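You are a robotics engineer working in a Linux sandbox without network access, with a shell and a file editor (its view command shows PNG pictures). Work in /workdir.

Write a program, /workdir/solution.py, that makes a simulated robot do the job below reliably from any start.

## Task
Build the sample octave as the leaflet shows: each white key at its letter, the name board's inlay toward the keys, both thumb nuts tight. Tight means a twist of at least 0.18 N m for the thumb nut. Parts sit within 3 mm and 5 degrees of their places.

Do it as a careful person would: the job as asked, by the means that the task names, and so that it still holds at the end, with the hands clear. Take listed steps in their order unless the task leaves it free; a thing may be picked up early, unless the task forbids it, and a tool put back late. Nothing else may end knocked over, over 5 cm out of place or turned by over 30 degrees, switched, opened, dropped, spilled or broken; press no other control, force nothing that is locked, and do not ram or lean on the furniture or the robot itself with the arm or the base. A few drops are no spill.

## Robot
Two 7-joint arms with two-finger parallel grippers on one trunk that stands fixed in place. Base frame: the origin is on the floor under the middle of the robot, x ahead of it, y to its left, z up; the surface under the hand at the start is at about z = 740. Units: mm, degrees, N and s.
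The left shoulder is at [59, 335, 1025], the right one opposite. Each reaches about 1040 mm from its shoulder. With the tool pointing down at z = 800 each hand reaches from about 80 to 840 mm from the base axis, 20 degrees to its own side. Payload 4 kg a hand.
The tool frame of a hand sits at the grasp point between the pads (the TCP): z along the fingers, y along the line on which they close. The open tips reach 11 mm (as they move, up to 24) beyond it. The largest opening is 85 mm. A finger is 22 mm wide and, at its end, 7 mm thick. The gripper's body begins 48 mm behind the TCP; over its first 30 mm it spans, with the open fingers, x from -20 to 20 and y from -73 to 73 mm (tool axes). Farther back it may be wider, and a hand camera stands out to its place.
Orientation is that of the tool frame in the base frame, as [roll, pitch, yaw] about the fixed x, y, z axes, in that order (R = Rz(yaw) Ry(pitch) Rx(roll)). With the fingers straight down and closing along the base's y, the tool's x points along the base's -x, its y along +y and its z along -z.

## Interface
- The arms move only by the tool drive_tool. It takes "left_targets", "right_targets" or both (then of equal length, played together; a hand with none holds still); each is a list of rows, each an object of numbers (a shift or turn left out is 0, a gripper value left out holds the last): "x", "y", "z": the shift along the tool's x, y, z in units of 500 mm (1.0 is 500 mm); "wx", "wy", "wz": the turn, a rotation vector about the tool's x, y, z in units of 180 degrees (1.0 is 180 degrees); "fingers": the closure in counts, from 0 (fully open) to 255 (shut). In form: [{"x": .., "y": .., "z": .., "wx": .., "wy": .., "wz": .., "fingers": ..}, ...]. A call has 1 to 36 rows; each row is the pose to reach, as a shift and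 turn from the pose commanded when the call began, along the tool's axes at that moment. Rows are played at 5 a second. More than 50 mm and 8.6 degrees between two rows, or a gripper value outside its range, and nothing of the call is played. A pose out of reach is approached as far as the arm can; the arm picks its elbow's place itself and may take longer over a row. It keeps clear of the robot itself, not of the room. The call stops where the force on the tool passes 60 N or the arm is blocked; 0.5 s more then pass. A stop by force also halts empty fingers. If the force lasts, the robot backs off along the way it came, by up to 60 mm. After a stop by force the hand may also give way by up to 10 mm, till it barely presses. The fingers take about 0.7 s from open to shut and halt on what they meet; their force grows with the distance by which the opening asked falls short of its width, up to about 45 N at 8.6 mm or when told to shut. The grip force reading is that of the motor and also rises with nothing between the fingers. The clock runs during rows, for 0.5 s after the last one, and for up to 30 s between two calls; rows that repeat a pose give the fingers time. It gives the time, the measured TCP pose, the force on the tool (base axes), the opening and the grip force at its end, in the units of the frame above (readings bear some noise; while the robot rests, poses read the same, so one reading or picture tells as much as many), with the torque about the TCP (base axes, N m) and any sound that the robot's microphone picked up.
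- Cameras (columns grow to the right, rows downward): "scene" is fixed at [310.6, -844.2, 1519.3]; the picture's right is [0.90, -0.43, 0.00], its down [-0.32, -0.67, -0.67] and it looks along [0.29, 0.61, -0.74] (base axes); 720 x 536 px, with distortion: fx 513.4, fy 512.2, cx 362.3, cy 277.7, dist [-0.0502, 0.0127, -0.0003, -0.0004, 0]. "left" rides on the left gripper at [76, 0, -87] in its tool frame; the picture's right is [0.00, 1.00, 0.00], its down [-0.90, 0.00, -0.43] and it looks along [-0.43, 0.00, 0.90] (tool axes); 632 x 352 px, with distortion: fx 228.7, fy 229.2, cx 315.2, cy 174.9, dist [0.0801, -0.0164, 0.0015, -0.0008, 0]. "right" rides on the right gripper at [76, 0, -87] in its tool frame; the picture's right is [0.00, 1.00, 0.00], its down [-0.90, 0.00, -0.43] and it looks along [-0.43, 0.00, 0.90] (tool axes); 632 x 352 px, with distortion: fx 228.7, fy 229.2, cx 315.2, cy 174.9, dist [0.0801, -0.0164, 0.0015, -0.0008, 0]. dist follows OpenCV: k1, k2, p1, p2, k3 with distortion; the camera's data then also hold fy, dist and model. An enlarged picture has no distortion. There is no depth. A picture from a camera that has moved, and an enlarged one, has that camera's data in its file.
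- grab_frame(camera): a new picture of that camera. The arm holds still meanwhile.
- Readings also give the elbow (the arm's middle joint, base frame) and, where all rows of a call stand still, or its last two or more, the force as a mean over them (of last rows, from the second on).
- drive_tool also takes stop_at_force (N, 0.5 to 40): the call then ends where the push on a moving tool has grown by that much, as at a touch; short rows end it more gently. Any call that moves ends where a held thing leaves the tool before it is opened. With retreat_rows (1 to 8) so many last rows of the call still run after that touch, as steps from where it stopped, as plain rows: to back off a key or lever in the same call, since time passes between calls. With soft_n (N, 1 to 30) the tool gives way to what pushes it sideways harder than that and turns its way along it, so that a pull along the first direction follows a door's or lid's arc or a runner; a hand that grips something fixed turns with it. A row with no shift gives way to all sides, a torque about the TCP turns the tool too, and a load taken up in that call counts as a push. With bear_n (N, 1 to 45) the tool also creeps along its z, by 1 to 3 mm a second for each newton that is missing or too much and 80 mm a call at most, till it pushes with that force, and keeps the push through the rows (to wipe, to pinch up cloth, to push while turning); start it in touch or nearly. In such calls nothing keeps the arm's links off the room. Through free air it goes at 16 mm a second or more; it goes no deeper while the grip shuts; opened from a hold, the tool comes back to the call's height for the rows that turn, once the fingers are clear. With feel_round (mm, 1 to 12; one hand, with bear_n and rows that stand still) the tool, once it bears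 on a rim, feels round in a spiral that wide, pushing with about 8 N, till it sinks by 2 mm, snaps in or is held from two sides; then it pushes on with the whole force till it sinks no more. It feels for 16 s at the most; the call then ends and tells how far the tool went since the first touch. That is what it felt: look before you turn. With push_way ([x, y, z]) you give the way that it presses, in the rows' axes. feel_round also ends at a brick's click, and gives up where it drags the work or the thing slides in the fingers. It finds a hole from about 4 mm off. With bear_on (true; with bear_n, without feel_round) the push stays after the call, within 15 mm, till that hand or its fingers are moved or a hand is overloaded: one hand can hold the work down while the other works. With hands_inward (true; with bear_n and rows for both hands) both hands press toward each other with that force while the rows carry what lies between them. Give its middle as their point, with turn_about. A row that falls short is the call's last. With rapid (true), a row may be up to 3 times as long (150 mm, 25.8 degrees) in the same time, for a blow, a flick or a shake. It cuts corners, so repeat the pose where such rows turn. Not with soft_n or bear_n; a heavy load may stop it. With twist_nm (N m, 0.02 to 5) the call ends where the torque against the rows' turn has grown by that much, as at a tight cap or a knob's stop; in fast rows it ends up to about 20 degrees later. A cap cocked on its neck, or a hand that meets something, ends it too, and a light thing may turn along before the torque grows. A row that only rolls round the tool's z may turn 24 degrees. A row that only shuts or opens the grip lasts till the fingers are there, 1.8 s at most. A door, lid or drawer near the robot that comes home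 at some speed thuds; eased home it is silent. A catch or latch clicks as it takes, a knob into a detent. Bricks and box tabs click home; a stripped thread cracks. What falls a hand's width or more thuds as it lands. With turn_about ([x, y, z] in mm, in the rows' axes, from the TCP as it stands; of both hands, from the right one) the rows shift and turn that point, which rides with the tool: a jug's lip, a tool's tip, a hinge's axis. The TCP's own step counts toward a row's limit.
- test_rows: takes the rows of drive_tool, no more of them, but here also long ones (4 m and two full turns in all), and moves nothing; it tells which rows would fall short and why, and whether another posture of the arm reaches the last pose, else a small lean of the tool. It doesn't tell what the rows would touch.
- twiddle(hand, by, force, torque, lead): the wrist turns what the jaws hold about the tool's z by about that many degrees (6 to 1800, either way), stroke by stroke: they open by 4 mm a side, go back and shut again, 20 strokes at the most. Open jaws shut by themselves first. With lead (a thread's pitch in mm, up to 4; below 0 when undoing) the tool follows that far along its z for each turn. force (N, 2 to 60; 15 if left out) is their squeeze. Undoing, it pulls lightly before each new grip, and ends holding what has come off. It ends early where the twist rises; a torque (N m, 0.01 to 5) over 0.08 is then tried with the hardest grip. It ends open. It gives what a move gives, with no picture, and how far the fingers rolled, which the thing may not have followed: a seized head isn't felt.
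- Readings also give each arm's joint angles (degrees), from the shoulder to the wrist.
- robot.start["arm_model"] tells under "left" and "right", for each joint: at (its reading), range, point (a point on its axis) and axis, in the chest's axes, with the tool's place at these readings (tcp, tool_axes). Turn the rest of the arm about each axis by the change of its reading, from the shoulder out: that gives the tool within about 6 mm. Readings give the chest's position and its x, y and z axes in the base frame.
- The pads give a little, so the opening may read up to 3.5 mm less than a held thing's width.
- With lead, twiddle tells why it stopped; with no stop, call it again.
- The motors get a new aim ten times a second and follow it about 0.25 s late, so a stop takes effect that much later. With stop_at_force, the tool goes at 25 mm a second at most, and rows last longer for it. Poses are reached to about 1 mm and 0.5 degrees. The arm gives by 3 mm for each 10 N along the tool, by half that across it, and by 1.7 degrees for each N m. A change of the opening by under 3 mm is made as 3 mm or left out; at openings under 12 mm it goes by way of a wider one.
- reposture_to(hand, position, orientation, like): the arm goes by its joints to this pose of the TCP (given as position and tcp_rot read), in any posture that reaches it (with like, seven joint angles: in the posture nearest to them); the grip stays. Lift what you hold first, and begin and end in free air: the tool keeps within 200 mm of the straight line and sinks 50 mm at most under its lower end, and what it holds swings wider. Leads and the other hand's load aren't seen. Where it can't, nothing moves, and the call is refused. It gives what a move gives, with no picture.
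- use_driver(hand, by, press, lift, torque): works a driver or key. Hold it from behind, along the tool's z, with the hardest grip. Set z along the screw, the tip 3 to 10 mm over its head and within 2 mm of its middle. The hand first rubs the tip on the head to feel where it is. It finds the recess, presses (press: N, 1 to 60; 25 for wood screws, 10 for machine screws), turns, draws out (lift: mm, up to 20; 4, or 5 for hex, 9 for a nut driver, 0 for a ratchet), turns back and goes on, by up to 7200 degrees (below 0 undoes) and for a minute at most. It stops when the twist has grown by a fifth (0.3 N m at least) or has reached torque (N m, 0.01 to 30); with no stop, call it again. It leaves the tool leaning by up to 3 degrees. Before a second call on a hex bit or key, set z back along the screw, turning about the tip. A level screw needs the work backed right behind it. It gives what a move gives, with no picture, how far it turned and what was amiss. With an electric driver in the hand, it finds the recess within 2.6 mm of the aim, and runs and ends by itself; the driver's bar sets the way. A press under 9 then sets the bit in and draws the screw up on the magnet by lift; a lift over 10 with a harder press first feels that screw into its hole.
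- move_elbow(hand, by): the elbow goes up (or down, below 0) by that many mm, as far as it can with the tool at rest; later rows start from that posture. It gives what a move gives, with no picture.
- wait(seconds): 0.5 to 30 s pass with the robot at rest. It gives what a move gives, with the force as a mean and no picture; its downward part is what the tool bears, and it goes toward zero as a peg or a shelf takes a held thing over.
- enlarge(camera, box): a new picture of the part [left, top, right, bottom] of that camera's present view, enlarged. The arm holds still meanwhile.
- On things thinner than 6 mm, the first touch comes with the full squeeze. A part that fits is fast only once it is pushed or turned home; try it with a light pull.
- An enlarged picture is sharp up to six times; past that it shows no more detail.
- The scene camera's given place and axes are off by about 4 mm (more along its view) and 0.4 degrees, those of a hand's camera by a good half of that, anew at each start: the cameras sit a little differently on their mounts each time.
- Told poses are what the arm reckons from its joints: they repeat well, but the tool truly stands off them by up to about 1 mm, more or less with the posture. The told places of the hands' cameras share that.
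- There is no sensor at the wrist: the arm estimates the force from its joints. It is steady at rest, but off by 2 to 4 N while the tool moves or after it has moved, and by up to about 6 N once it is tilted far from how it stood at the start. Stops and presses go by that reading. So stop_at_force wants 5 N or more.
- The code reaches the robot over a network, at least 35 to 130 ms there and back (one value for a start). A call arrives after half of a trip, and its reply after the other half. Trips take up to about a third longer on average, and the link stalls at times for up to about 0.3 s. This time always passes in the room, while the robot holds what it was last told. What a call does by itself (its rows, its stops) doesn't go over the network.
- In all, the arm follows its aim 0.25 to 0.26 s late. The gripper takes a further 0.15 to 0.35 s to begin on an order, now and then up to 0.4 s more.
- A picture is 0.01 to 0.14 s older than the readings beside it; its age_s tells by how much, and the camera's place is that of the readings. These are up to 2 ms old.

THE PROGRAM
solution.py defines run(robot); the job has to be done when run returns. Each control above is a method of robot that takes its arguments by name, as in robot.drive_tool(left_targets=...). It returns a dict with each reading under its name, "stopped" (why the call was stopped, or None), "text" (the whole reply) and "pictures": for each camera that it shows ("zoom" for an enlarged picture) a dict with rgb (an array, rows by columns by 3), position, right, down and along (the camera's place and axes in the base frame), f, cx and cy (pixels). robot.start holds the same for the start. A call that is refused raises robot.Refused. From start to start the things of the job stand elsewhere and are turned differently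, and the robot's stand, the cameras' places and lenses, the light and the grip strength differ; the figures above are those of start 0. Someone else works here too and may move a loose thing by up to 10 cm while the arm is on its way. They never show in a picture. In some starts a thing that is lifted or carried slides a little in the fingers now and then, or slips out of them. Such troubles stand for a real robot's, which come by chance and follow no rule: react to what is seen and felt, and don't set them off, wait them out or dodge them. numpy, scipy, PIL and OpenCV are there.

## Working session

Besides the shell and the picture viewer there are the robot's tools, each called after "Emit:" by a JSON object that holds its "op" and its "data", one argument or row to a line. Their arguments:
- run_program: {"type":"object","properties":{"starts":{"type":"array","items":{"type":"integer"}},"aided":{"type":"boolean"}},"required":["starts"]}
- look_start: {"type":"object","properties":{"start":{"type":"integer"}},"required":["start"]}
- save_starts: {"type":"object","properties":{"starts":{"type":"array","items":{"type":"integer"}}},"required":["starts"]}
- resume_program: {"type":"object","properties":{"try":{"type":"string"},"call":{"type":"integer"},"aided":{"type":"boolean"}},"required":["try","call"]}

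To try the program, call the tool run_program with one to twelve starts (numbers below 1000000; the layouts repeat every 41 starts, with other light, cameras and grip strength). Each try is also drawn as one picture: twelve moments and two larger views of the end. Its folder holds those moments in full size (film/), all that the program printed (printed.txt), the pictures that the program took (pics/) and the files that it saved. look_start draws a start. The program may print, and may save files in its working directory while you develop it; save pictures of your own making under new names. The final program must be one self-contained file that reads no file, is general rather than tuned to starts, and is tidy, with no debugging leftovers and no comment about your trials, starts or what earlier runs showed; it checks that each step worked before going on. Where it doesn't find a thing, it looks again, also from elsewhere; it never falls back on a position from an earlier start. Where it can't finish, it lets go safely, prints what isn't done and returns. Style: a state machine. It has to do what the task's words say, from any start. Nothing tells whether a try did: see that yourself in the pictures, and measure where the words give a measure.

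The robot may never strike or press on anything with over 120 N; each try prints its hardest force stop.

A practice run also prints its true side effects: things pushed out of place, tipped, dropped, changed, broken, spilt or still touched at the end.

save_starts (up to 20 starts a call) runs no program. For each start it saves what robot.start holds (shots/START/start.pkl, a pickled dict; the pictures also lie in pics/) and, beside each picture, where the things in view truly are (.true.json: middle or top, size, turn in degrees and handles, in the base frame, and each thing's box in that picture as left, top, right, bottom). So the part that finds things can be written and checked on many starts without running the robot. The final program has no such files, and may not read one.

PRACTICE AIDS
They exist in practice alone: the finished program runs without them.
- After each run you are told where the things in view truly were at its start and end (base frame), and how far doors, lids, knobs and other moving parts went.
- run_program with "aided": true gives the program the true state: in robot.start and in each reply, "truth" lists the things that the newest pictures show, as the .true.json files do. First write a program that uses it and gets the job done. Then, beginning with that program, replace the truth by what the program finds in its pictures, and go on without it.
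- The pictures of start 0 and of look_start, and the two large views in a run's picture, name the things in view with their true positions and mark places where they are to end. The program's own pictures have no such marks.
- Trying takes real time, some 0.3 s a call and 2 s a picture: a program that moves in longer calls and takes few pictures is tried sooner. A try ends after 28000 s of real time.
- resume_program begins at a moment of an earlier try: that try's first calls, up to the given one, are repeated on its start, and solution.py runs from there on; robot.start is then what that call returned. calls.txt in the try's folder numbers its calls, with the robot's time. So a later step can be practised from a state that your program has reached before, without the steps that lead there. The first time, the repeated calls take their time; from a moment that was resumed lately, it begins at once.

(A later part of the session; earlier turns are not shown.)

```bash
cd /workdir; cat src/i_job.py
```

```text
# --------------------------------------------------------------------------------------- job

class State(Enum):
    UNFOLD = auto()
    CALIBRATE = auto()
    SURVEY = auto()
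    CHOOSE = auto()
    APPROACH = auto()
    GRIP = auto()
    DRAW = auto()
    LIFT = auto()
    CARRY = auto()
    TUMBLE = auto()
    HAND_OVER = auto()
    AIM = auto()
    LOWER = auto()
    THREAD = auto()
    SCREW = auto()
    RELEASE = auto()
    CHECK = auto()
    RECOVER = auto()
    FINISH = auto()
    DONE = auto()


PAD_VIEWS = ((500, 330), (540, 420), (580, 240))
SURVEY_ROWS = ((760, 42), (660, 25), (560, 12), (480, -6))
SURVEY_COLUMNS = {"left": (540, 370, 200, 30), "right": (-140, -310, -480, -650)}
SURVEY_SHIFTS = (0, 55, -55)
MOST_TRIES, MOST_SURVEYS, MOST_SEARCHES = 12, 30, 3
NUT_TORQUE, NUT_PITCH, LEAST_NUT_TURNS, MOST_TWIDDLES = 0.3, 1.0, 3.5, 7
NUT_NUDGES = ((0, 0), (0, 0), (0, 1.5), (0, -1.5), (1.5, 0), (-1.5, 0))
SEATED = 6.5
MOST_MISSES = 2


class Job:
    """The state machine: each state is a method that returns the next state."""

    def __init__(self, robot):
        self.arms, self.bench = Arms(robot), Bench()
        self.planner = Planner(self.bench)
        self.transfer = None
        self.hold = None
        self.likeness = None
        self.target = None
        self.in_doubt = False
        self.misses = 0
        self.surveys = 0
        self.searches = 0

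    def run(self, state=State.UNFOLD):
        while state is not State.DONE:
            try:
                state = getattr(self, state.name.lower())()
            except Trouble as trouble:
                print(f"{state.name.lower()}: {trouble}")
                state = State.FINISH if state is State.RECOVER else State.RECOVER

    # ---- helpers

    def go(self, hand, end, opening):
        """Takes an empty hand to a pose, over whatever is in the way."""
        wide = max(opening, self.arms.opening(hand))
        self.arms.move(hand, *self.planner.route(hand, self.arms.tool(hand), end, wide), end, opening=opening)

    def rest(self, hand):
        if np.linalg.norm((self.arms.tool(hand) - rest_pose(hand))[:3, 3]) > 30:
            self.go(hand, rest_pose(hand), 85)
        if self.arms.wound_up(hand):
            self.arms.unfold(hand)

    def look_over_table(self, shift):
        """Pictures of the whole table, both hands moving abreast."""
        views = []
        for row, (x, tilt) in enumerate(SURVEY_ROWS):
            for column in (0, 1, 2, 3) if row % 2 == 0 else (3, 2, 1, 0):
                routes = {}
                for hand in HANDS:
                    tool = attitude(0, tilt)
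                    tool[:3, 3] = (x, SURVEY_COLUMNS[hand][column] + shift, 1120) - tool[:3, :3] @ CAMERA_PLACE
                    routes[hand] = [tool]
                self.arms.travel(routes, opening=85)
                views += [self.arms.look(hand, FAR_VIEW) for hand in HANDS]
        return views

    def find_frame_in(self, view, *scene):
        """The frame's pose as this view shows it, errors of the view included."""
        frame = self.bench.frame
        seen = Body(frame.shape, frame.pose)
        scene = [*self.bench.bodies(frame, self.transfer.part), *scene]
        sweep(seen, [view], scene, {0: (6, 1.5), 1: (6, 1.5), 5: (1.5, 0.75)}, (170, 0, 0))
        if fit([seen], [view], scene, (3, 3, 1, 0.1, 0.1, 1), pivot=(170, 0, DECK)) < SHOWS_WELL:
            raise Trouble("the frame is not where it was")
        frame.pose = upright(*seen.pose[:2, 3], TABLE, yaw_of(seen.pose))
        return seen.pose

    def measure_hold(self, view):
        """Finds where the part lies in the fingers; it may have slid, and a key's tail may have sunk."""
        part = self.transfer.part
        if self.likeness is not None:
            hold, shown = self.likeness.find(view)
            if shown < (0.36 if part.kind in (NATURAL, SHARP) else 0.15):
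                raise Trouble(f"the {part.name} doesn't show in the hand as it was gripped")
            self.hold = hold
        return Body(part.shape, view.tool @ inverse(self.hold))

    def confirm(self, view, extent):
        """Fits the part to be taken; the more often a survey has found it, the less has to show."""
        part = self.transfer.part
        trials = [Body(part.shape, part.pose) for _ in range(2)]
        shown = [settle(body, [view], self.bench.bodies(part), reach) for body, reach in zip(trials, (0, extent))]
        if max(shown) < max(SHOWS_WELL - 0.05 * (part.tries - 1), 0.15):
            raise Trouble(f"the {part.name} is not where it was")
        part.pose = trials[np.argmax(shown)].pose

    def holding(self):
        part, grip = self.transfer[:2]
        return abs(self.arms.opening(grip.hand) - part.kind.width) < 3.5

    def check_grip(self):
        if not self.holding():
            raise Trouble(f"the {self.transfer.part.name} left the fingers")

    def go_onward(self, hold):
        """From here on the fallen part counts as being in its better lie, and belongs at its new place."""
        part, onward = self.transfer.part, self.transfer.onward
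        part.lay(part.better_lie().turn)
        part.pose = onward.target.copy()
        self.transfer, self.hold, self.likeness = onward, hold, None

    def withdraw(self, grip):
        """Takes a hand off the part that the other hand holds."""
        self.arms.set_fingers(grip.hand, grip.opening)
        self.arms.move(grip.hand, backed_off(self.arms.tool(grip.hand)), pace=0.4)
        self.rest(grip.hand)

    def retry(self, hover, most):
        """Backs off to aim again, unless the part has missed its place too often."""
        self.misses += 1
        self.arms.move(self.transfer.grip.hand, hover, pace=0.3)
        if self.misses >= most:
            raise Trouble(f"the {self.transfer.part.name} doesn't go home")
        return State.AIM

    # ---- states

    def unfold(self):
        for hand in reversed(HANDS):
            self.arms.unfold(hand)
        return State.CALIBRATE

    def calibrate(self):
        """Learns how each camera sits on its hand, from the finger pads in its picture."""
        for hand in HANDS:
            for x, y in PAD_VIEWS:
                self.arms.move(hand, pose((x, y * SIDE[hand], 1030)) @ attitude(0, 15), opening=85)
                if align_camera(self.arms.look(hand)):
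                    break
        return State.SURVEY

    def survey(self):
        self.surveys += 1
        if self.surveys > MOST_SURVEYS:
            return State.FINISH
        views = self.look_over_table(SURVEY_SHIFTS[(self.surveys - 1) % len(SURVEY_SHIFTS)])
        for camera in self.arms.cameras.values():
            camera.gain = colour_gain([view for view in views if view.camera is camera])
        first = self.bench.room is None
        self.searches += 1
        if not self.bench.find_frame(views):
            return State.SURVEY if self.searches < MOST_SEARCHES else State.FINISH
        if first:
            fit([self.bench.frame], views, [], ON_TABLE, cameras=list(self.arms.cameras.values()))
            self.bench.find_frame(views)
        self.bench.find_parts()
        if len(self.bench.loose()) < len(self.bench.to_do) and self.searches < MOST_SEARCHES:
            return State.SURVEY
        return State.CHOOSE

    def choose(self):
        if not self.bench.to_do or self.bench.to_do[0].tries >= MOST_TRIES:
            return State.FINISH
        part = self.bench.to_do[0]
        if part.pose is None:
            return State.SURVEY if self.searches < MOST_SEARCHES else State.FINISH
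        frame = self.bench.frame
        self.transfer = None if self.bench.built or frame.tries >= MOST_TRIES else self.planner.frame_transfer()
        (frame if self.transfer else part).tries += 1
        self.transfer = self.transfer or self.planner.next_transfer(part)
        if self.transfer is None:
            print(f"choose: there is no way to take the {part.name}")
            return State.SURVEY if self.searches < MOST_SEARCHES else State.FINISH
        self.misses, self.searches, self.in_doubt = 0, 0, False
        return State.APPROACH

    def approach(self):
        """Hovers over the part and makes sure that it and its neighbours are where they were."""
        part, grip = self.transfer[:2]
        for hand in HANDS:
            if hand != grip.hand or self.arms.wound_up(hand):
                self.rest(hand)
        self.go(grip.hand, raised(part.pose @ grip.tool, HOVER), grip.opening)
        view = self.arms.look(grip.hand)
        self.confirm(view, 6)
        return State.CHOOSE if part.kind is NATURAL and self.bench.reread(part, view) else State.GRIP

    def grip(self):
        part, grip = self.transfer[:2]
        if self.arms.feel(grip.hand, part.pose @ grip.tool, 8) > 2.5:
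            raise Trouble(f"the hand met something on its way to the {part.name}")
        self.arms.set_fingers(grip.hand, 0)
        if self.transfer.drawn and self.arms.opening(grip.hand) > part.kind.width - 3.5:
            return State.DRAW
        if not self.holding():
            raise Trouble(f"the fingers did not close on the {part.name}")
        view = self.arms.look(grip.hand)
        self.confirm(view, 2)
        self.likeness = Likeness(part, view, part.kind.width)
        self.hold = self.likeness.hold
        return State.LIFT

    def draw(self):
        """Slides the frame, or a part that is too far out to be lifted, over the table."""
        part, grip, target = self.transfer[:3]
        start = self.arms.tool(grip.hand)
        self.arms.drive({grip.hand: way(grip.hand, start, target @ inverse(part.pose) @ start, 0.25)})
        drawn = self.arms.tool(grip.hand) @ inverse(start) @ part.pose
        part.pose = upright(*drawn[:2, 3], part.pose[2, 3], yaw_of(drawn))
        if part is not self.bench.frame:
            return State.RECOVER
        self.arms.set_fingers(grip.hand, grip.opening)
        self.arms.move(grip.hand, lifted(grip.hand, self.arms.tool(grip.hand), 110), pace=0.6)
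        self.find_frame_in(self.arms.look(grip.hand))
        return State.CHOOSE

    def hover_over(self, target):
        """The tool's pose with the part just clear of all that lies round its target."""
        part, obstacles = self.transfer.part, self.bench.boxes(self.transfer.part)
        heights = np.arange(110, 9, -2.0)
        clear = [clearance(Body(part.shape, raised(target, height)).boxes(), obstacles) > 6.5 for height in heights]
        return raised(target @ self.hold, heights[max(np.argmin([*clear, False]) - 1, 0)])

    def route_from(self, start):
        part, grip, target = self.transfer[:3]
        return self.planner.route(grip.hand, start, self.hover_over(target), part.kind.width, part, self.hold)

    def lift(self):
        """Raises the part straight up, and sees how it hangs before it passes over anything."""
        hand = self.transfer.grip.hand
        start = raised(self.arms.tool(hand), 20)
        top = self.route_from(start)[0]
        self.arms.move(hand, start, pace=0.25)
        self.arms.move(hand, top, pace=0.7)
        self.measure_hold(self.arms.look(hand))
        return State.CARRY

    def carry(self):
        hand = self.transfer.grip.hand
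        self.arms.move(hand, *self.route_from(self.arms.tool(hand)), pace=0.7)
        self.check_grip()
        if self.transfer.onward is None:
            return State.AIM
        return State.TUMBLE if self.transfer.part.is_nut else State.HAND_OVER

    def tumble(self):
        """The hand keeps its grip on a fallen nut, and leans over the other way as it carries on."""
        self.go_onward(self.transfer.onward.grip.tool @ inverse(self.transfer.grip.tool) @ self.hold)
        return State.CARRY

    def hand_over(self):
        """The other hand takes a long fallen part from the side that belongs on top."""
        part, first = self.transfer[:2]
        second, better = self.transfer.onward.grip, part.better_lie()
        held = self.measure_hold(self.arms.look(first.hand))
        goal = held.pose @ part.own @ inverse(better.own) @ second.tool
        self.go(second.hand, backed_off(goal), second.opening)
        if self.arms.feel(second.hand, goal, 8) < 2.5:
            self.arms.set_fingers(second.hand, 0)
        if abs(self.arms.opening(second.hand) - better.kind.width) > 3.5:
            self.withdraw(second)
            raise Trouble(f"the {second.hand} hand did not get the {part.name}")
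        self.go_onward(second.tool)
        self.in_doubt = True
        self.withdraw(first)
        return State.CARRY

    def aim(self):
        """Measures the held part and the frame in one picture, and lines the part up."""
        part, grip, target, seat = self.transfer[:4]
        for _ in range(3):
            view, tool = self.arms.look(grip.hand), self.arms.tool(grip.hand)
            held = self.measure_hold(view)
            if seat is not None:
                target = self.find_frame_in(view, held) @ seat
            self.target = target @ self.hold
            hover = self.hover_over(target)
            self.arms.move(grip.hand, hover, pace=0.4)
            change = inverse(tool) @ hover
            if np.linalg.norm(change[:3, 3]) < 6 and np.linalg.norm(turn_of(change)) < 1.5:
                break
        return State.THREAD if part.kind is NUT and seat is not None else State.LOWER

    def lower(self):
        grip, _, seat, release = self.transfer[1:5]
        start = self.arms.tool(grip.hand)
        short = self.arms.feel(grip.hand, raised(self.target, release - (0 if release else 2)), 8)
        self.check_grip()
        return State.RELEASE if short < (9 if seat is None else 5) else self.retry(start, MOST_MISSES)

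    def thread(self):
        """Starts the nut on its stud, and tries it with a light pull before the fingers open."""
        hand = self.transfer.grip.hand
        start = self.arms.tool(hand)
        self.arms.feel(hand, upright(*NUT_NUDGES[self.misses], 0) @ self.target, 6)
        turned = self.arms.tool(hand) @ inverse(self.hold) @ upright(0, 0, -1.5, -120) @ self.hold
        self.arms.move(hand, turned)
        short = -self.arms.feel(hand, raised(turned, 12), 8)
        self.check_grip()
        return State.SCREW if short > 6 else self.retry(start, len(NUT_NUDGES))

    def screw(self):
        """Runs the nut down its stud; one that is tight too soon sits askew and is run off again."""
        part, grip = self.transfer[:2]
        rolled = 0.0
        for _ in range(MOST_TWIDDLES):
            reply = self.arms.call("twiddle", hand=grip.hand, by=1500, force=20, torque=NUT_TORQUE, lead=NUT_PITCH)
            rolled += abs(reply["fingers rolled"])
            if "rose to the torque" in reply["text"] or "nothing" in reply["text"]:
                break
        if "rose to the torque" not in reply["text"]:
            raise Trouble(f"the {part.name} doesn't get tight")
        if rolled > 360 * LEAST_NUT_TURNS:
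            return State.RELEASE
        self.arms.call("twiddle", hand=grip.hand, by=-min(rolled + 480, 1800), force=45, lead=-NUT_PITCH)
        self.arms.set_fingers(grip.hand, 0)
        raise Trouble(f"the {part.name} got tight too soon")

    def release(self):
        part, grip, target, seat = self.transfer[:4]
        self.arms.set_fingers(grip.hand, grip.opening if seat is None else part.kind.width + 4)
        self.hold, part.pose = None, target if seat is None else self.bench.frame.pose @ seat
        self.arms.move(grip.hand, raised(self.arms.tool(grip.hand), HOVER), pace=0.4)
        if seat is not None:
            return State.CHECK
        return State.RECOVER if self.in_doubt else State.CHOOSE

    def check(self):
        """Looks at the part from the side, where a part that sits too high shows out of line."""
        part, grip, _, seat = self.transfer[:4]
        middle = moved(part.pose, part.shape.middle)
        corners = np.vstack([part.shape.low, part.shape.high])
        yaw = 0 if part.kind is NUT else heading(grip.hand, part.pose @ grip.tool)[0]
        tools = (viewpoint(grip.hand, middle, 230, yaw, roll * SIDE[grip.hand]) for roll in (-24, 24, -12, 12, 0))
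        for tool in [tool for tool in tools if tool is not None][:3]:
            self.go(grip.hand, tool, 85)
            view = self.arms.look(grip.hand)
            part.pose = place = self.find_frame_in(view, part) @ seat
            sweep(part, [view], self.bench.bodies(), {2: (14, 1.5), 4: (4, 0.5)})
            shown = fit([part], [view], self.bench.bodies(), (1, 0.2, 4, 0.2, 2, 0.1))
            error = np.linalg.norm(moved(part.pose, corners) - moved(place, corners), axis=1).max()
            if shown > SHOWS_WELL and error < SEATED:
                if part.kind is BOARD and inlay_side(part, [view], self.bench.bodies()) < -0.2:
                    part.pose = place @ upright(0, 0, 0, 180)
                else:
                    self.bench.build_on(part, seat)
                return State.CHOOSE
        if shown < SHOWS_WELL:
            raise Trouble(f"the {part.name} doesn't show in its place")
        print(f"check: the {part.name} is {error:.0f} mm off its seat")
        return State.CHOOSE

    def recover(self):
        """Puts back what the hand still holds, failing that sets it down, and gets the hand clear."""
        if self.transfer is None:
            return State.SURVEY
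        part, grip = self.transfer[:2]
        if self.hold is not None and self.holding():
            if self.transfer.target is not part.pose:
                self.transfer, self.misses, self.in_doubt = Transfer(part, grip, part.pose), 0, True
                return State.CARRY
            tool = self.arms.tool(grip.hand)
            self.arms.feel(grip.hand, raised(tool, (part.pose @ grip.tool - tool)[2, 3]), 8)
        self.hold = None
        self.arms.set_fingers(grip.hand, max(grip.opening, self.arms.opening(grip.hand)))
        tool = self.arms.tool(grip.hand)
        self.arms.move(grip.hand, *(lifted(grip.hand, tool, height) for height in (HOVER, 2 * HOVER)), pace=0.4)
        self.rest(grip.hand)
        self.transfer = None
        return State.SURVEY

    def finish(self):
        for hand in HANDS if self.bench.frame.pose is not None else ():
            try:
                self.rest(hand)
            except Trouble as trouble:
                print(f"finish: {trouble}")
        if self.bench.to_do:
            print("Not done:", ", ".join(part.name for part in self.bench.to_do))
        else:
            print("The octave is built.")
        return State.DONE


def run(robot):
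    Job(robot).run()
```

```bash
cd /workdir; cat src/d_vision.py src/f_bench.py
```

```text
# ------------------------------------------------------------------------------------ vision

SHOWS_WELL = 0.45
BLACK, BRASS, BROWN = (PAINTS.index(paint) for paint in ("black", "brass", "brown"))
PADS_FROM_CAMERA = (0, 29, 115)
CAMERA_SLACK = (0.01, 0.01, 0.01, 0.03, 0.03, 0.03)


class Camera:
    """What has been learnt of a hand camera: its pose on the tool and its colour gain."""

    def __init__(self):
        self.mount = None
        self.gain = np.ones(3)


class View:
    """A picture without distortion, with its camera and the hand that bears it and shows in it."""

    def __init__(self, picture, camera, hand):
        self.image = cv2.GaussianBlur(np.ascontiguousarray(picture["rgb"], np.uint8), (0, 0), 0.7)
        self.camera, self.hand, self.tool = camera, hand, hand.pose
        self.focal = float(picture["f"])
        self.centre = np.array([picture["cx"], picture["cy"]], float)
        if camera.mount is None:
            axes = Rotation.from_matrix(np.transpose([picture["right"], picture["down"], picture["along"]]))
            camera.mount = inverse(self.tool) @ pose(picture["position"], axes.as_rotvec(degrees=True))

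    @property
    def pose(self):
        return self.tool @ self.camera.mount

    def project(self, points):
        local = moved(inverse(self.pose), points)
        return self.centre + self.focal * local[..., :2] / np.maximum(local[..., 2:], 1e-3)

    def rays(self, pixels):
        local = np.concatenate([(pixels - self.centre) / self.focal, np.ones((len(pixels), 1))], 1)
        return unit(local @ self.pose[:3, :3].T)

    def shows(self, pixels, border=3):
        return ((pixels > border) & (pixels < np.array(self.image.shape[1::-1]) - 1 - border)).all(-1)

    def colours(self, pixels):
        """The colours, freed of the camera's cast, at an array of rows by columns of pixels."""
        spots = np.clip(pixels, -9, 9999).astype(np.float32)
        found = cv2.remap(self.image, spots, None, cv2.INTER_LINEAR, borderMode=cv2.BORDER_REPLICATE)
        return found / self.camera.gain.astype(np.float32)

    def cast(self, bodies, rays):
        """For each ray the distance to what it should meet, its paint and its colour.

        Black lacquer mirrors the table when it is seen at a glancing angle.
        """
        origin = self.pose[:3, 3]
        distance = (TABLE - origin[2]) / np.minimum(rays[:, 2], -1e-6)
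        paint, normal = np.full(len(rays), PAINTS.index("table")), np.tile([0.0, 0, 1], (len(rays), 1))
        for body in (*bodies, self.hand):
            axes = body.pose[:3, :3]
            far, its_paint, its_normal = body.shape.cast(moved(inverse(body.pose), origin), rays @ axes)
            nearer = far < distance
            distance[nearer], paint[nearer] = far[nearer], its_paint[nearer]
            normal[nearer] = its_normal[nearer] @ axes.T
        colour = np.array(list(COLOURS.values()))[paint] * (0.4 + 0.6 * np.clip(normal[:, 2:], 0, 1))
        gloss = (paint == BLACK) * (1 - abs((rays * normal).sum(1))) ** 3
        return distance, paint, colour + gloss[:, None] * (COLOURS["table"] - colour)


class Outline:
    """The stations of a body's edges that a view should show, and the colour step across each."""

    def __init__(self, body, view, scene):
        self.body, self.view = body, view
        stations, eye = body.shape.stations, view.pose[:3, 3]
        sight = moved(inverse(body.pose), eye) - stations[:, 0]
        front = np.einsum("nfk,nk->nf", stations[:, 2:], sight) > 0
        crease = (stations[:, 2] * stations[:, 3]).sum(1) < 0.7
        usable = (front[:, 0] != front[:, 1]) | (front.all(1) & crease)
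        self.index = np.flatnonzero(usable & view.shows(view.project(moved(body.pose, stations[:, 0])), 5))
        points, pixels, across = self.locate()
        rays = view.rays(np.vstack([pixels, pixels - 1.2 * across, pixels + 1.2 * across]))
        others = [other for other in scene if other is not body]
        distance, paint, colour = (np.split(values, 3) for values in view.cast([body, *others], rays))
        step = colour[2] - colour[1]
        keep = ((distance[0] > np.linalg.norm(points - eye, axis=1) - 0.7)
                & (paint[1] > 0) & (paint[2] > 0) & (np.linalg.norm(step, axis=1) > 50))
        self.index, self.step, self.level = self.index[keep], step[keep], (colour[1] + colour[2]).sum(1)[keep]
        self.glossy = ((paint[1] != paint[2]) & np.isin(paint[1:], (BLACK, BRASS)).any(0))[keep]

    def locate(self):
        """The stations in the room and in the picture, and a pace across each edge.

        The pace is a pixel, or more from so near that the errors of the model would show.
        """
        stations = self.body.shape.stations[self.index]
        points = moved(self.body.pose, stations[:, 0])
        pixels = self.view.project(points)
        along = unit(self.view.project(moved(self.body.pose, stations[:, 0] + 0.1 * stations[:, 1])) - pixels)
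        pace = np.hypot(1, 0.5 * self.view.focal / np.linalg.norm(points - self.view.pose[:3, 3], axis=1))
        return points, pixels, along[:, ::-1] * (1, -1) * pace[:, None]

    def rise(self, before, after, which):
        """The share of its step that each station shows, in a shadow too; gloss may show any colour."""
        step, light = self.step[which], np.clip((before + after).sum(2) / self.level[which], 0.6, 1)
        share = np.einsum("pnk,nk->pn", after - before, step) / (step ** 2).sum(1) / light
        contrast = np.linalg.norm(np.log((after + 20) / (before + 20)), axis=2) / 1.8
        return np.where(self.glossy[which], np.maximum(share, contrast), share)

    def match(self, radius):
        """How many paces across each edge the picture shows its step, and how surely."""
        _, pixels, across = self.locate()
        shifts = np.arange(-radius - 1.5, radius + 1.6, 0.5)
        line, along = pixels + shifts[:, None, None] * across, across[:, ::-1] * (1, -1)
        profile = sum(self.view.colours(line + k * along) for k in (-1, 0, 1)) / 3
        rise = self.rise(profile[:-4], profile[4:], slice(None)).T
        before, here, after, shifts = rise[:, :-2], rise[:, 1:-1], rise[:, 2:], shifts[3:-3]
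        peaks = np.where((here >= before) & (here > after), np.clip(here, 0, 0.7), 0)
        best = (np.arange(len(pixels)), (peaks * np.exp(-(shifts / radius) ** 2)).argmax(1))
        bend = np.minimum(before[best] - 2 * here[best] + after[best], -1e-6)
        offset = shifts[best[1]] + np.clip(0.25 * (before[best] - after[best]) / bend, -0.25, 0.25)
        return offset, np.clip(peaks[best] / 0.25 - 0.4, 0, 1)

    def support(self, poses):
        """For each of many poses of the body, the sum of the steps shown at its stations."""
        every = slice(None, None, 1 + len(self.index) // 250)
        margin, stations = 2.1 * self.locate()[2][every], self.body.shape.stations[self.index[every], 0]
        pixels = self.view.project(stations @ poses[:, :3, :3].transpose(0, 2, 1) + poses[:, None, :3, 3])
        rise = self.rise(self.view.colours(pixels - margin), self.view.colours(pixels + margin), every)
        return np.clip(rise, -0.2, 0.6).sum(1) * every.step

    def slopes(self, frame):
        """How the stations move across their edges with a small motion in the axes of `frame`."""
        points, _, across = self.locate()
        camera, across = self.view.pose, across / (across ** 2).sum(1, keepdims=True)
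        local = moved(inverse(camera), points)
        inward = -(across * local[:, :2]).sum(1, keepdims=True) / local[:, 2:]
        gradient = np.hstack([across, inward]) * self.view.focal / local[:, 2:]
        gradient = gradient @ camera[:3, :3].T @ frame[:3, :3]
        return np.hstack([gradient, np.radians(np.cross(moved(inverse(frame), points), gradient))])


def outlines(bodies, views, scene):
    found = (Outline(body, view, scene) for body in bodies for view in views)
    return [outline for outline in found if len(outline.index) > 3]


def pose_grid(where, ranges, pivot=(0, 0, 0)):
    """Motions in a body's axes, and the poses that they give. Ranges: (extent, step) by freedom."""
    axes = [np.arange(-extent, extent + step / 2, step) for extent, step in
            (ranges.get(freedom, (0, 1)) for freedom in range(6))]
    grid = np.array(list(itertools.product(*axes)), float)
    motions = np.tile(np.eye(4), (len(grid), 1, 1))
    motions[:, :3, :3] = Rotation.from_rotvec(grid[:, 3:], degrees=True).as_matrix()
    motions[:, :3, 3] = grid[:, :3] + pivot - motions[:, :3, :3] @ np.asarray(pivot, float)
    return grid, where @ motions


def sweep(body, views, scene, ranges, pivot=(0, 0, 0)):
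    """Moves the body to the pose of a grid that shows best."""
    seen = outlines([body], views, scene)
    if seen:
        poses = pose_grid(body.pose, ranges, pivot)[1]
        body.pose = poses[sum(outline.support(poses) for outline in seen).argmax()]


def fit(bodies, views, scene, slack, radii=(5, 3, 2, 2), pivot=(0, 0, 0), cameras=()):
    """Fits the poses of bodies, and the mounts of `cameras`, to the edges in the views.

    `slack` tells how far a pose may be expected to change along and about the body's own axes.
    Returns the share of the expected edges that show, lengthwise or crosswise, whichever is less.
    """
    owners = [*bodies, *cameras]
    stiffness = 1 / np.concatenate([slack] * len(bodies) + [CAMERA_SLACK] * len(cameras)) ** 2
    change, hinge, pads = np.zeros(len(stiffness)), pose(pivot), pose(PADS_FROM_CAMERA)
    for number, radius in enumerate(radii):
        if number % 2 == 0:
            seen = outlines(bodies, views, scene)
        if not seen:
            return 0.0
        rows, offsets, trust = [], [], []
        for outline in seen:
            slopes = np.zeros((len(outline.index), len(owners), 6))
            slopes[:, owners.index(outline.body)] = outline.slopes(outline.body.pose @ hinge)
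            if outline.view.camera in cameras:
                slopes[:, owners.index(outline.view.camera)] = -outline.slopes(outline.view.pose @ pads)
            offset, sure = outline.match(radius)
            rows.append(slopes.reshape(len(slopes), -1))
            offsets.append(offset)
            trust.append(sure)
        rows, offsets, trust = np.vstack(rows), np.concatenate(offsets), np.concatenate(trust)
        step = np.zeros(len(change))
        for scale in (radius, radius / 2, radius / 3, radius / 3):
            weight = trust / (1 + ((offsets - rows @ step) / scale) ** 2)
            step = np.linalg.solve(rows.T @ (weight[:, None] * rows) + np.diag(stiffness),
                                   rows.T @ (weight * offsets) - stiffness * change)
        change += step
        for owner, motion in zip(owners, step.reshape(-1, 2, 3)):
            if owner in cameras:
                owner.mount = owner.mount @ pads @ pose(*motion) @ inverse(pads)
            else:
                owner.pose = owner.pose @ hinge @ pose(*motion) @ inverse(hinge)
    shown = trust / (1 + ((offsets - rows @ step) / 1.5) ** 6)
    lengthwise = np.concatenate([abs(one.body.shape.stations[one.index, 1, 0]) > 0.7 for one in seen])
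    return float(min(shown.mean(), *((shown[part].sum() + 2) / (part.sum() + 2) for part in (lengthwise, ~lengthwise))))


def align_camera(view):
    """Shifts the camera's mount until the finger pads show where they are, if they show well."""
    pads = view.hand
    sweep(pads, [view], [], {0: (8, 1), 1: (6, 1), 2: (9, 1)})
    if fit([pads], [view], [], (4, 4, 4, 0.01, 0.01, 0.01)) < SHOWS_WELL:
        return False
    view.camera.mount = inverse(pads.pose) @ view.pose
    return True


def edge_field(view):
    """The direction of the edge at each pixel, as a doubled angle that fades with it, and its power."""
    level = np.log(np.float32(view.image) + 25)
    right, down = (cv2.Sobel(level, cv2.CV_32F, *order, scale=1 / 8) for order in ((1, 0), (0, 1)))
    power = (right ** 2 + down ** 2).sum(2)
    field = np.dstack([(right ** 2 - down ** 2).sum(2), 2 * (right * down).sum(2)])
    return field / (power + 0.08 ** 2)[..., None], power


class Likeness:
    """The edges that show on a part just gripped; they tell later how it has slid in the fingers."""

    def __init__(self, body, view, width):
        self.hold = inverse(body.pose) @ view.tool
        self.pinch = upright(*moved(self.hold, (0, 0, fingertip(width) - 5)), yaw_of(self.hold))
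        field, power = edge_field(view)
        crests = [power >= cv2.dilate(power, np.ones(size)) for size in ((1, 3), (3, 1))]
        crests[0][::2] = False
        strong = np.where(field[..., 0] > 0, *crests) & (np.linalg.norm(field, axis=2) > 0.4)
        pixels, eye = np.argwhere(strong)[:, ::-1], view.pose[:3, 3]

        def around(thing, margin):
            """What the rays through and round the pixels meet on a body."""
            return map(np.array, zip(*(
                thing.shape.cast(moved(inverse(thing.pose), eye), view.rays(pixels + shift) @ thing.pose[:3, :3])
                for shift in margin * np.array([(0, 0), (1, 0), (-1, 0), (0, 1), (0, -1)]))))

        distance, to_hand = next(around(body, 2)).min(0), next(around(view.hand, 4)).min(0)
        _, paints, normals = around(body, 4)
        highlight = (paints == BLACK).all(0) & (normals == normals[0]).all((0, 2))
        on = view.shows(pixels) & ~highlight & (distance + 40 < np.minimum(to_hand, 400))
        self.points = moved(inverse(body.pose @ self.pinch), eye + view.rays(pixels[on]) * distance[on, None])
        self.directions = unit(field[pixels[on, 1], pixels[on, 0]])
        crosswise = self.directions[:, 0] < 0
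        self.weights = np.where(crosswise, 0.65 / max(crosswise.sum(), 1), 0.35 / max((~crosswise).sum(), 1))

    def shown(self, view, field, poses):
        """For each of many poses of the pinch, the share of its edges that the view shows."""
        pixels = view.project(self.points @ poses[:, :3, :3].transpose(0, 2, 1) + poses[:, None, :3, 3])
        found = cv2.remap(field, np.float32(pixels), None, cv2.INTER_LINEAR)
        return np.clip(np.einsum("pnk,nk->pn", found, self.directions), 0, 1) @ self.weights

    def find(self, view):
        """The hold that suits the view best; no slide, or one straight down, is the likelier."""
        field, slide = edge_field(view)[0], np.zeros(6)
        best = view.tool @ inverse(self.hold) @ self.pinch
        for ranges in ({0: (16, 1), 2: (18, 1.5), 4: (20, 2)}, {0: (1, 0.25), 2: (1.5, 0.5), 4: (2, 0.5)}):
            grid, poses = pose_grid(best, ranges)
            shown = np.concatenate([self.shown(view, field, some) for some in np.array_split(poses, 20)])
            doubt = np.sqrt(abs(slide + grid)) @ (0.06, 0, 0.02, 0, 0.06, 0) + 0.03 * np.maximum(slide + grid, 0)[:, 2]
            choice = (shown - doubt).argmax()
            best, slide = poses[choice], slide + grid[choice]
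        return self.pinch @ inverse(best) @ view.tool, shown[choice]


# ------------------------------------------------------------------------------------- bench

PLAIN_NATURAL = natural_shape()


class Bench:
    """What is known of the table: the frame with all that is built on it, and the loose things."""

    def __init__(self):
        self.frame = Part("frame", FRAME, frame_shape(), [])
        self.to_do = kit()
        self.built = []
        self.stand = None
        self.leaflets = []
        self.chart = None
        self.room = None

    def loose(self):
        return [part for part in self.to_do if part.pose is not None]

    def bodies(self, *without):
        known = [self.frame, *self.loose(), self.stand, *self.leaflets]
        return [body for body in known if body is not None and body not in without]

    def boxes(self, *without):
        return np.vstack([body.boxes() for body in self.bodies(*without)])

    def has_room(self, body):
        """Whether the table lies under all of the body, free of unknown things."""
        low, high = body.shape.low.min(0), body.shape.high.max(0)
        x, y = np.meshgrid(np.linspace(low[0], high[0], 9), np.linspace(low[1], high[1], 3))
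        cells = Chart.cells(moved(body.pose, np.stack([x, y, 0 * x], -1))[..., :2])
        return bool(self.room[cells[..., 0], cells[..., 1]].all())

    def build_on(self, part, seat):
        self.to_do.remove(part)
        self.built.append((part, seat))
        self.frame.shape = Shape(self.frame.shape.solids + placed(part.shape, seat))

    def find_frame(self, views):
        self.chart = Chart(views)
        found = self.chart.find(self.frame.shape, 1, [], [] if self.frame.pose is None else [self.frame.pose])
        for body in found:
            self.frame.pose = body.pose
        return bool(found)

    def find_parts(self):
        """Finds anew all that is still to be built in; what doesn't show is left without a pose."""
        earlier = [(part.kind, upright(*part.pose[:2, 3], TABLE, yaw_of(part.pose))) for part in self.loose()]
        self.stand, self.leaflets = None, []
        for part in self.to_do:
            part.lay(0)
            part.pose = None
        finders = {NATURAL: self.find_naturals, BLOCK: self.find_blocks, BOARD: self.find_board}
        for kind in (NATURAL, SHARP, RAIL, BLOCK, SLIP, BOARD, NUT):
            parts = [part for part in self.to_do if part.kind is kind]
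            if parts:
                finders.get(kind, self.find_alike)(parts, [place for its_kind, place in earlier if its_kind is kind])
        for part in self.loose():
            if part.turn == 90 and part.lies[0].kind in (RAIL, BOARD) and felt_side(part, self.chart.views) < 0:
                part.pose = part.pose @ upright(0, 0, 0, 180)
        self.leaflets, self.room = self.chart.leaflets(), self.chart.room()
        self.chart = None

    def find_alike(self, parts, earlier, shape=None, suit=None, either_way=False):
        """Finds parts of one kind, fallen ones too after the first survey.

        `suit` tells for an upright body how well it suits each of the parts.
        """
        shape = shape or parts[0].shape
        turns = {lie.shape: turn for turn, lie in lies(parts[0].kind, shape).items()}
        fallen = [] if self.room is None else list(turns)[1:]
        found = self.chart.find(shape, len(parts), self.bodies(), earlier, either_way, fallen)
        scores = np.zeros((len(found), len(parts)))
        for row, body in zip(scores, found):
            row += suit(body) if suit and body.shape is shape else 0
        for row, column in zip(*linear_sum_assignment(-scores)):
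            parts[column].lay(turns[found[row].shape])
            parts[column].pose = found[row].pose

    def find_naturals(self, parts, earlier):
        columns = [LETTERS.index(part.name[-1]) for part in parts]
        self.find_alike(parts, earlier, PLAIN_NATURAL, lambda body: letter_scores(body, self.chart.views)[columns])

    def find_blocks(self, parts, earlier):
        """The blocks differ only in the side of their grooves, which face the keys."""
        inward = -np.sign([part.seats[0][1, 3] for part in parts])
        self.find_alike(parts, earlier, suit=lambda body: groove_side(body, self.chart.views) * inward, either_way=True)

    def find_board(self, parts, earlier):
        """The name board is in its stand or on the table; its inlay tells its front."""
        board, stand = parts[0], stand_shape()
        in_stand = Shape(stand.solids + placed(board.shape, upright(0, 0, STAND_FLOOR)))
        for body in self.chart.find(in_stand, 1, self.bodies(), earlier):
            self.stand, board.pose = Body(stand, body.pose), raised(body.pose, STAND_FLOOR)
        if board.pose is None:
            self.find_alike(parts, earlier)
            self.stand = next(iter(self.chart.find(stand, 1, self.bodies())), None)
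        if board.pose is not None and not board.turn and inlay_side(board, self.chart.views, self.bodies()) < 0:
            board.pose = board.pose @ upright(0, 0, 0, 180)

    def reread(self, key, view):
        """Whether a close view shows another key's letter on it; the two then trade their places."""
        scores = dict(zip(LETTERS, letter_scores(key, [view])))
        best = max(scores, key=scores.get)
        for other in self.to_do:
            if other.name == f"key {best}" and scores[best] > scores[key.name[-1]] + 0.15:
                key.pose, other.pose = other.pose, key.pose
                key.lay(other.turn)
                other.lay(0)
                return True
        return False
```

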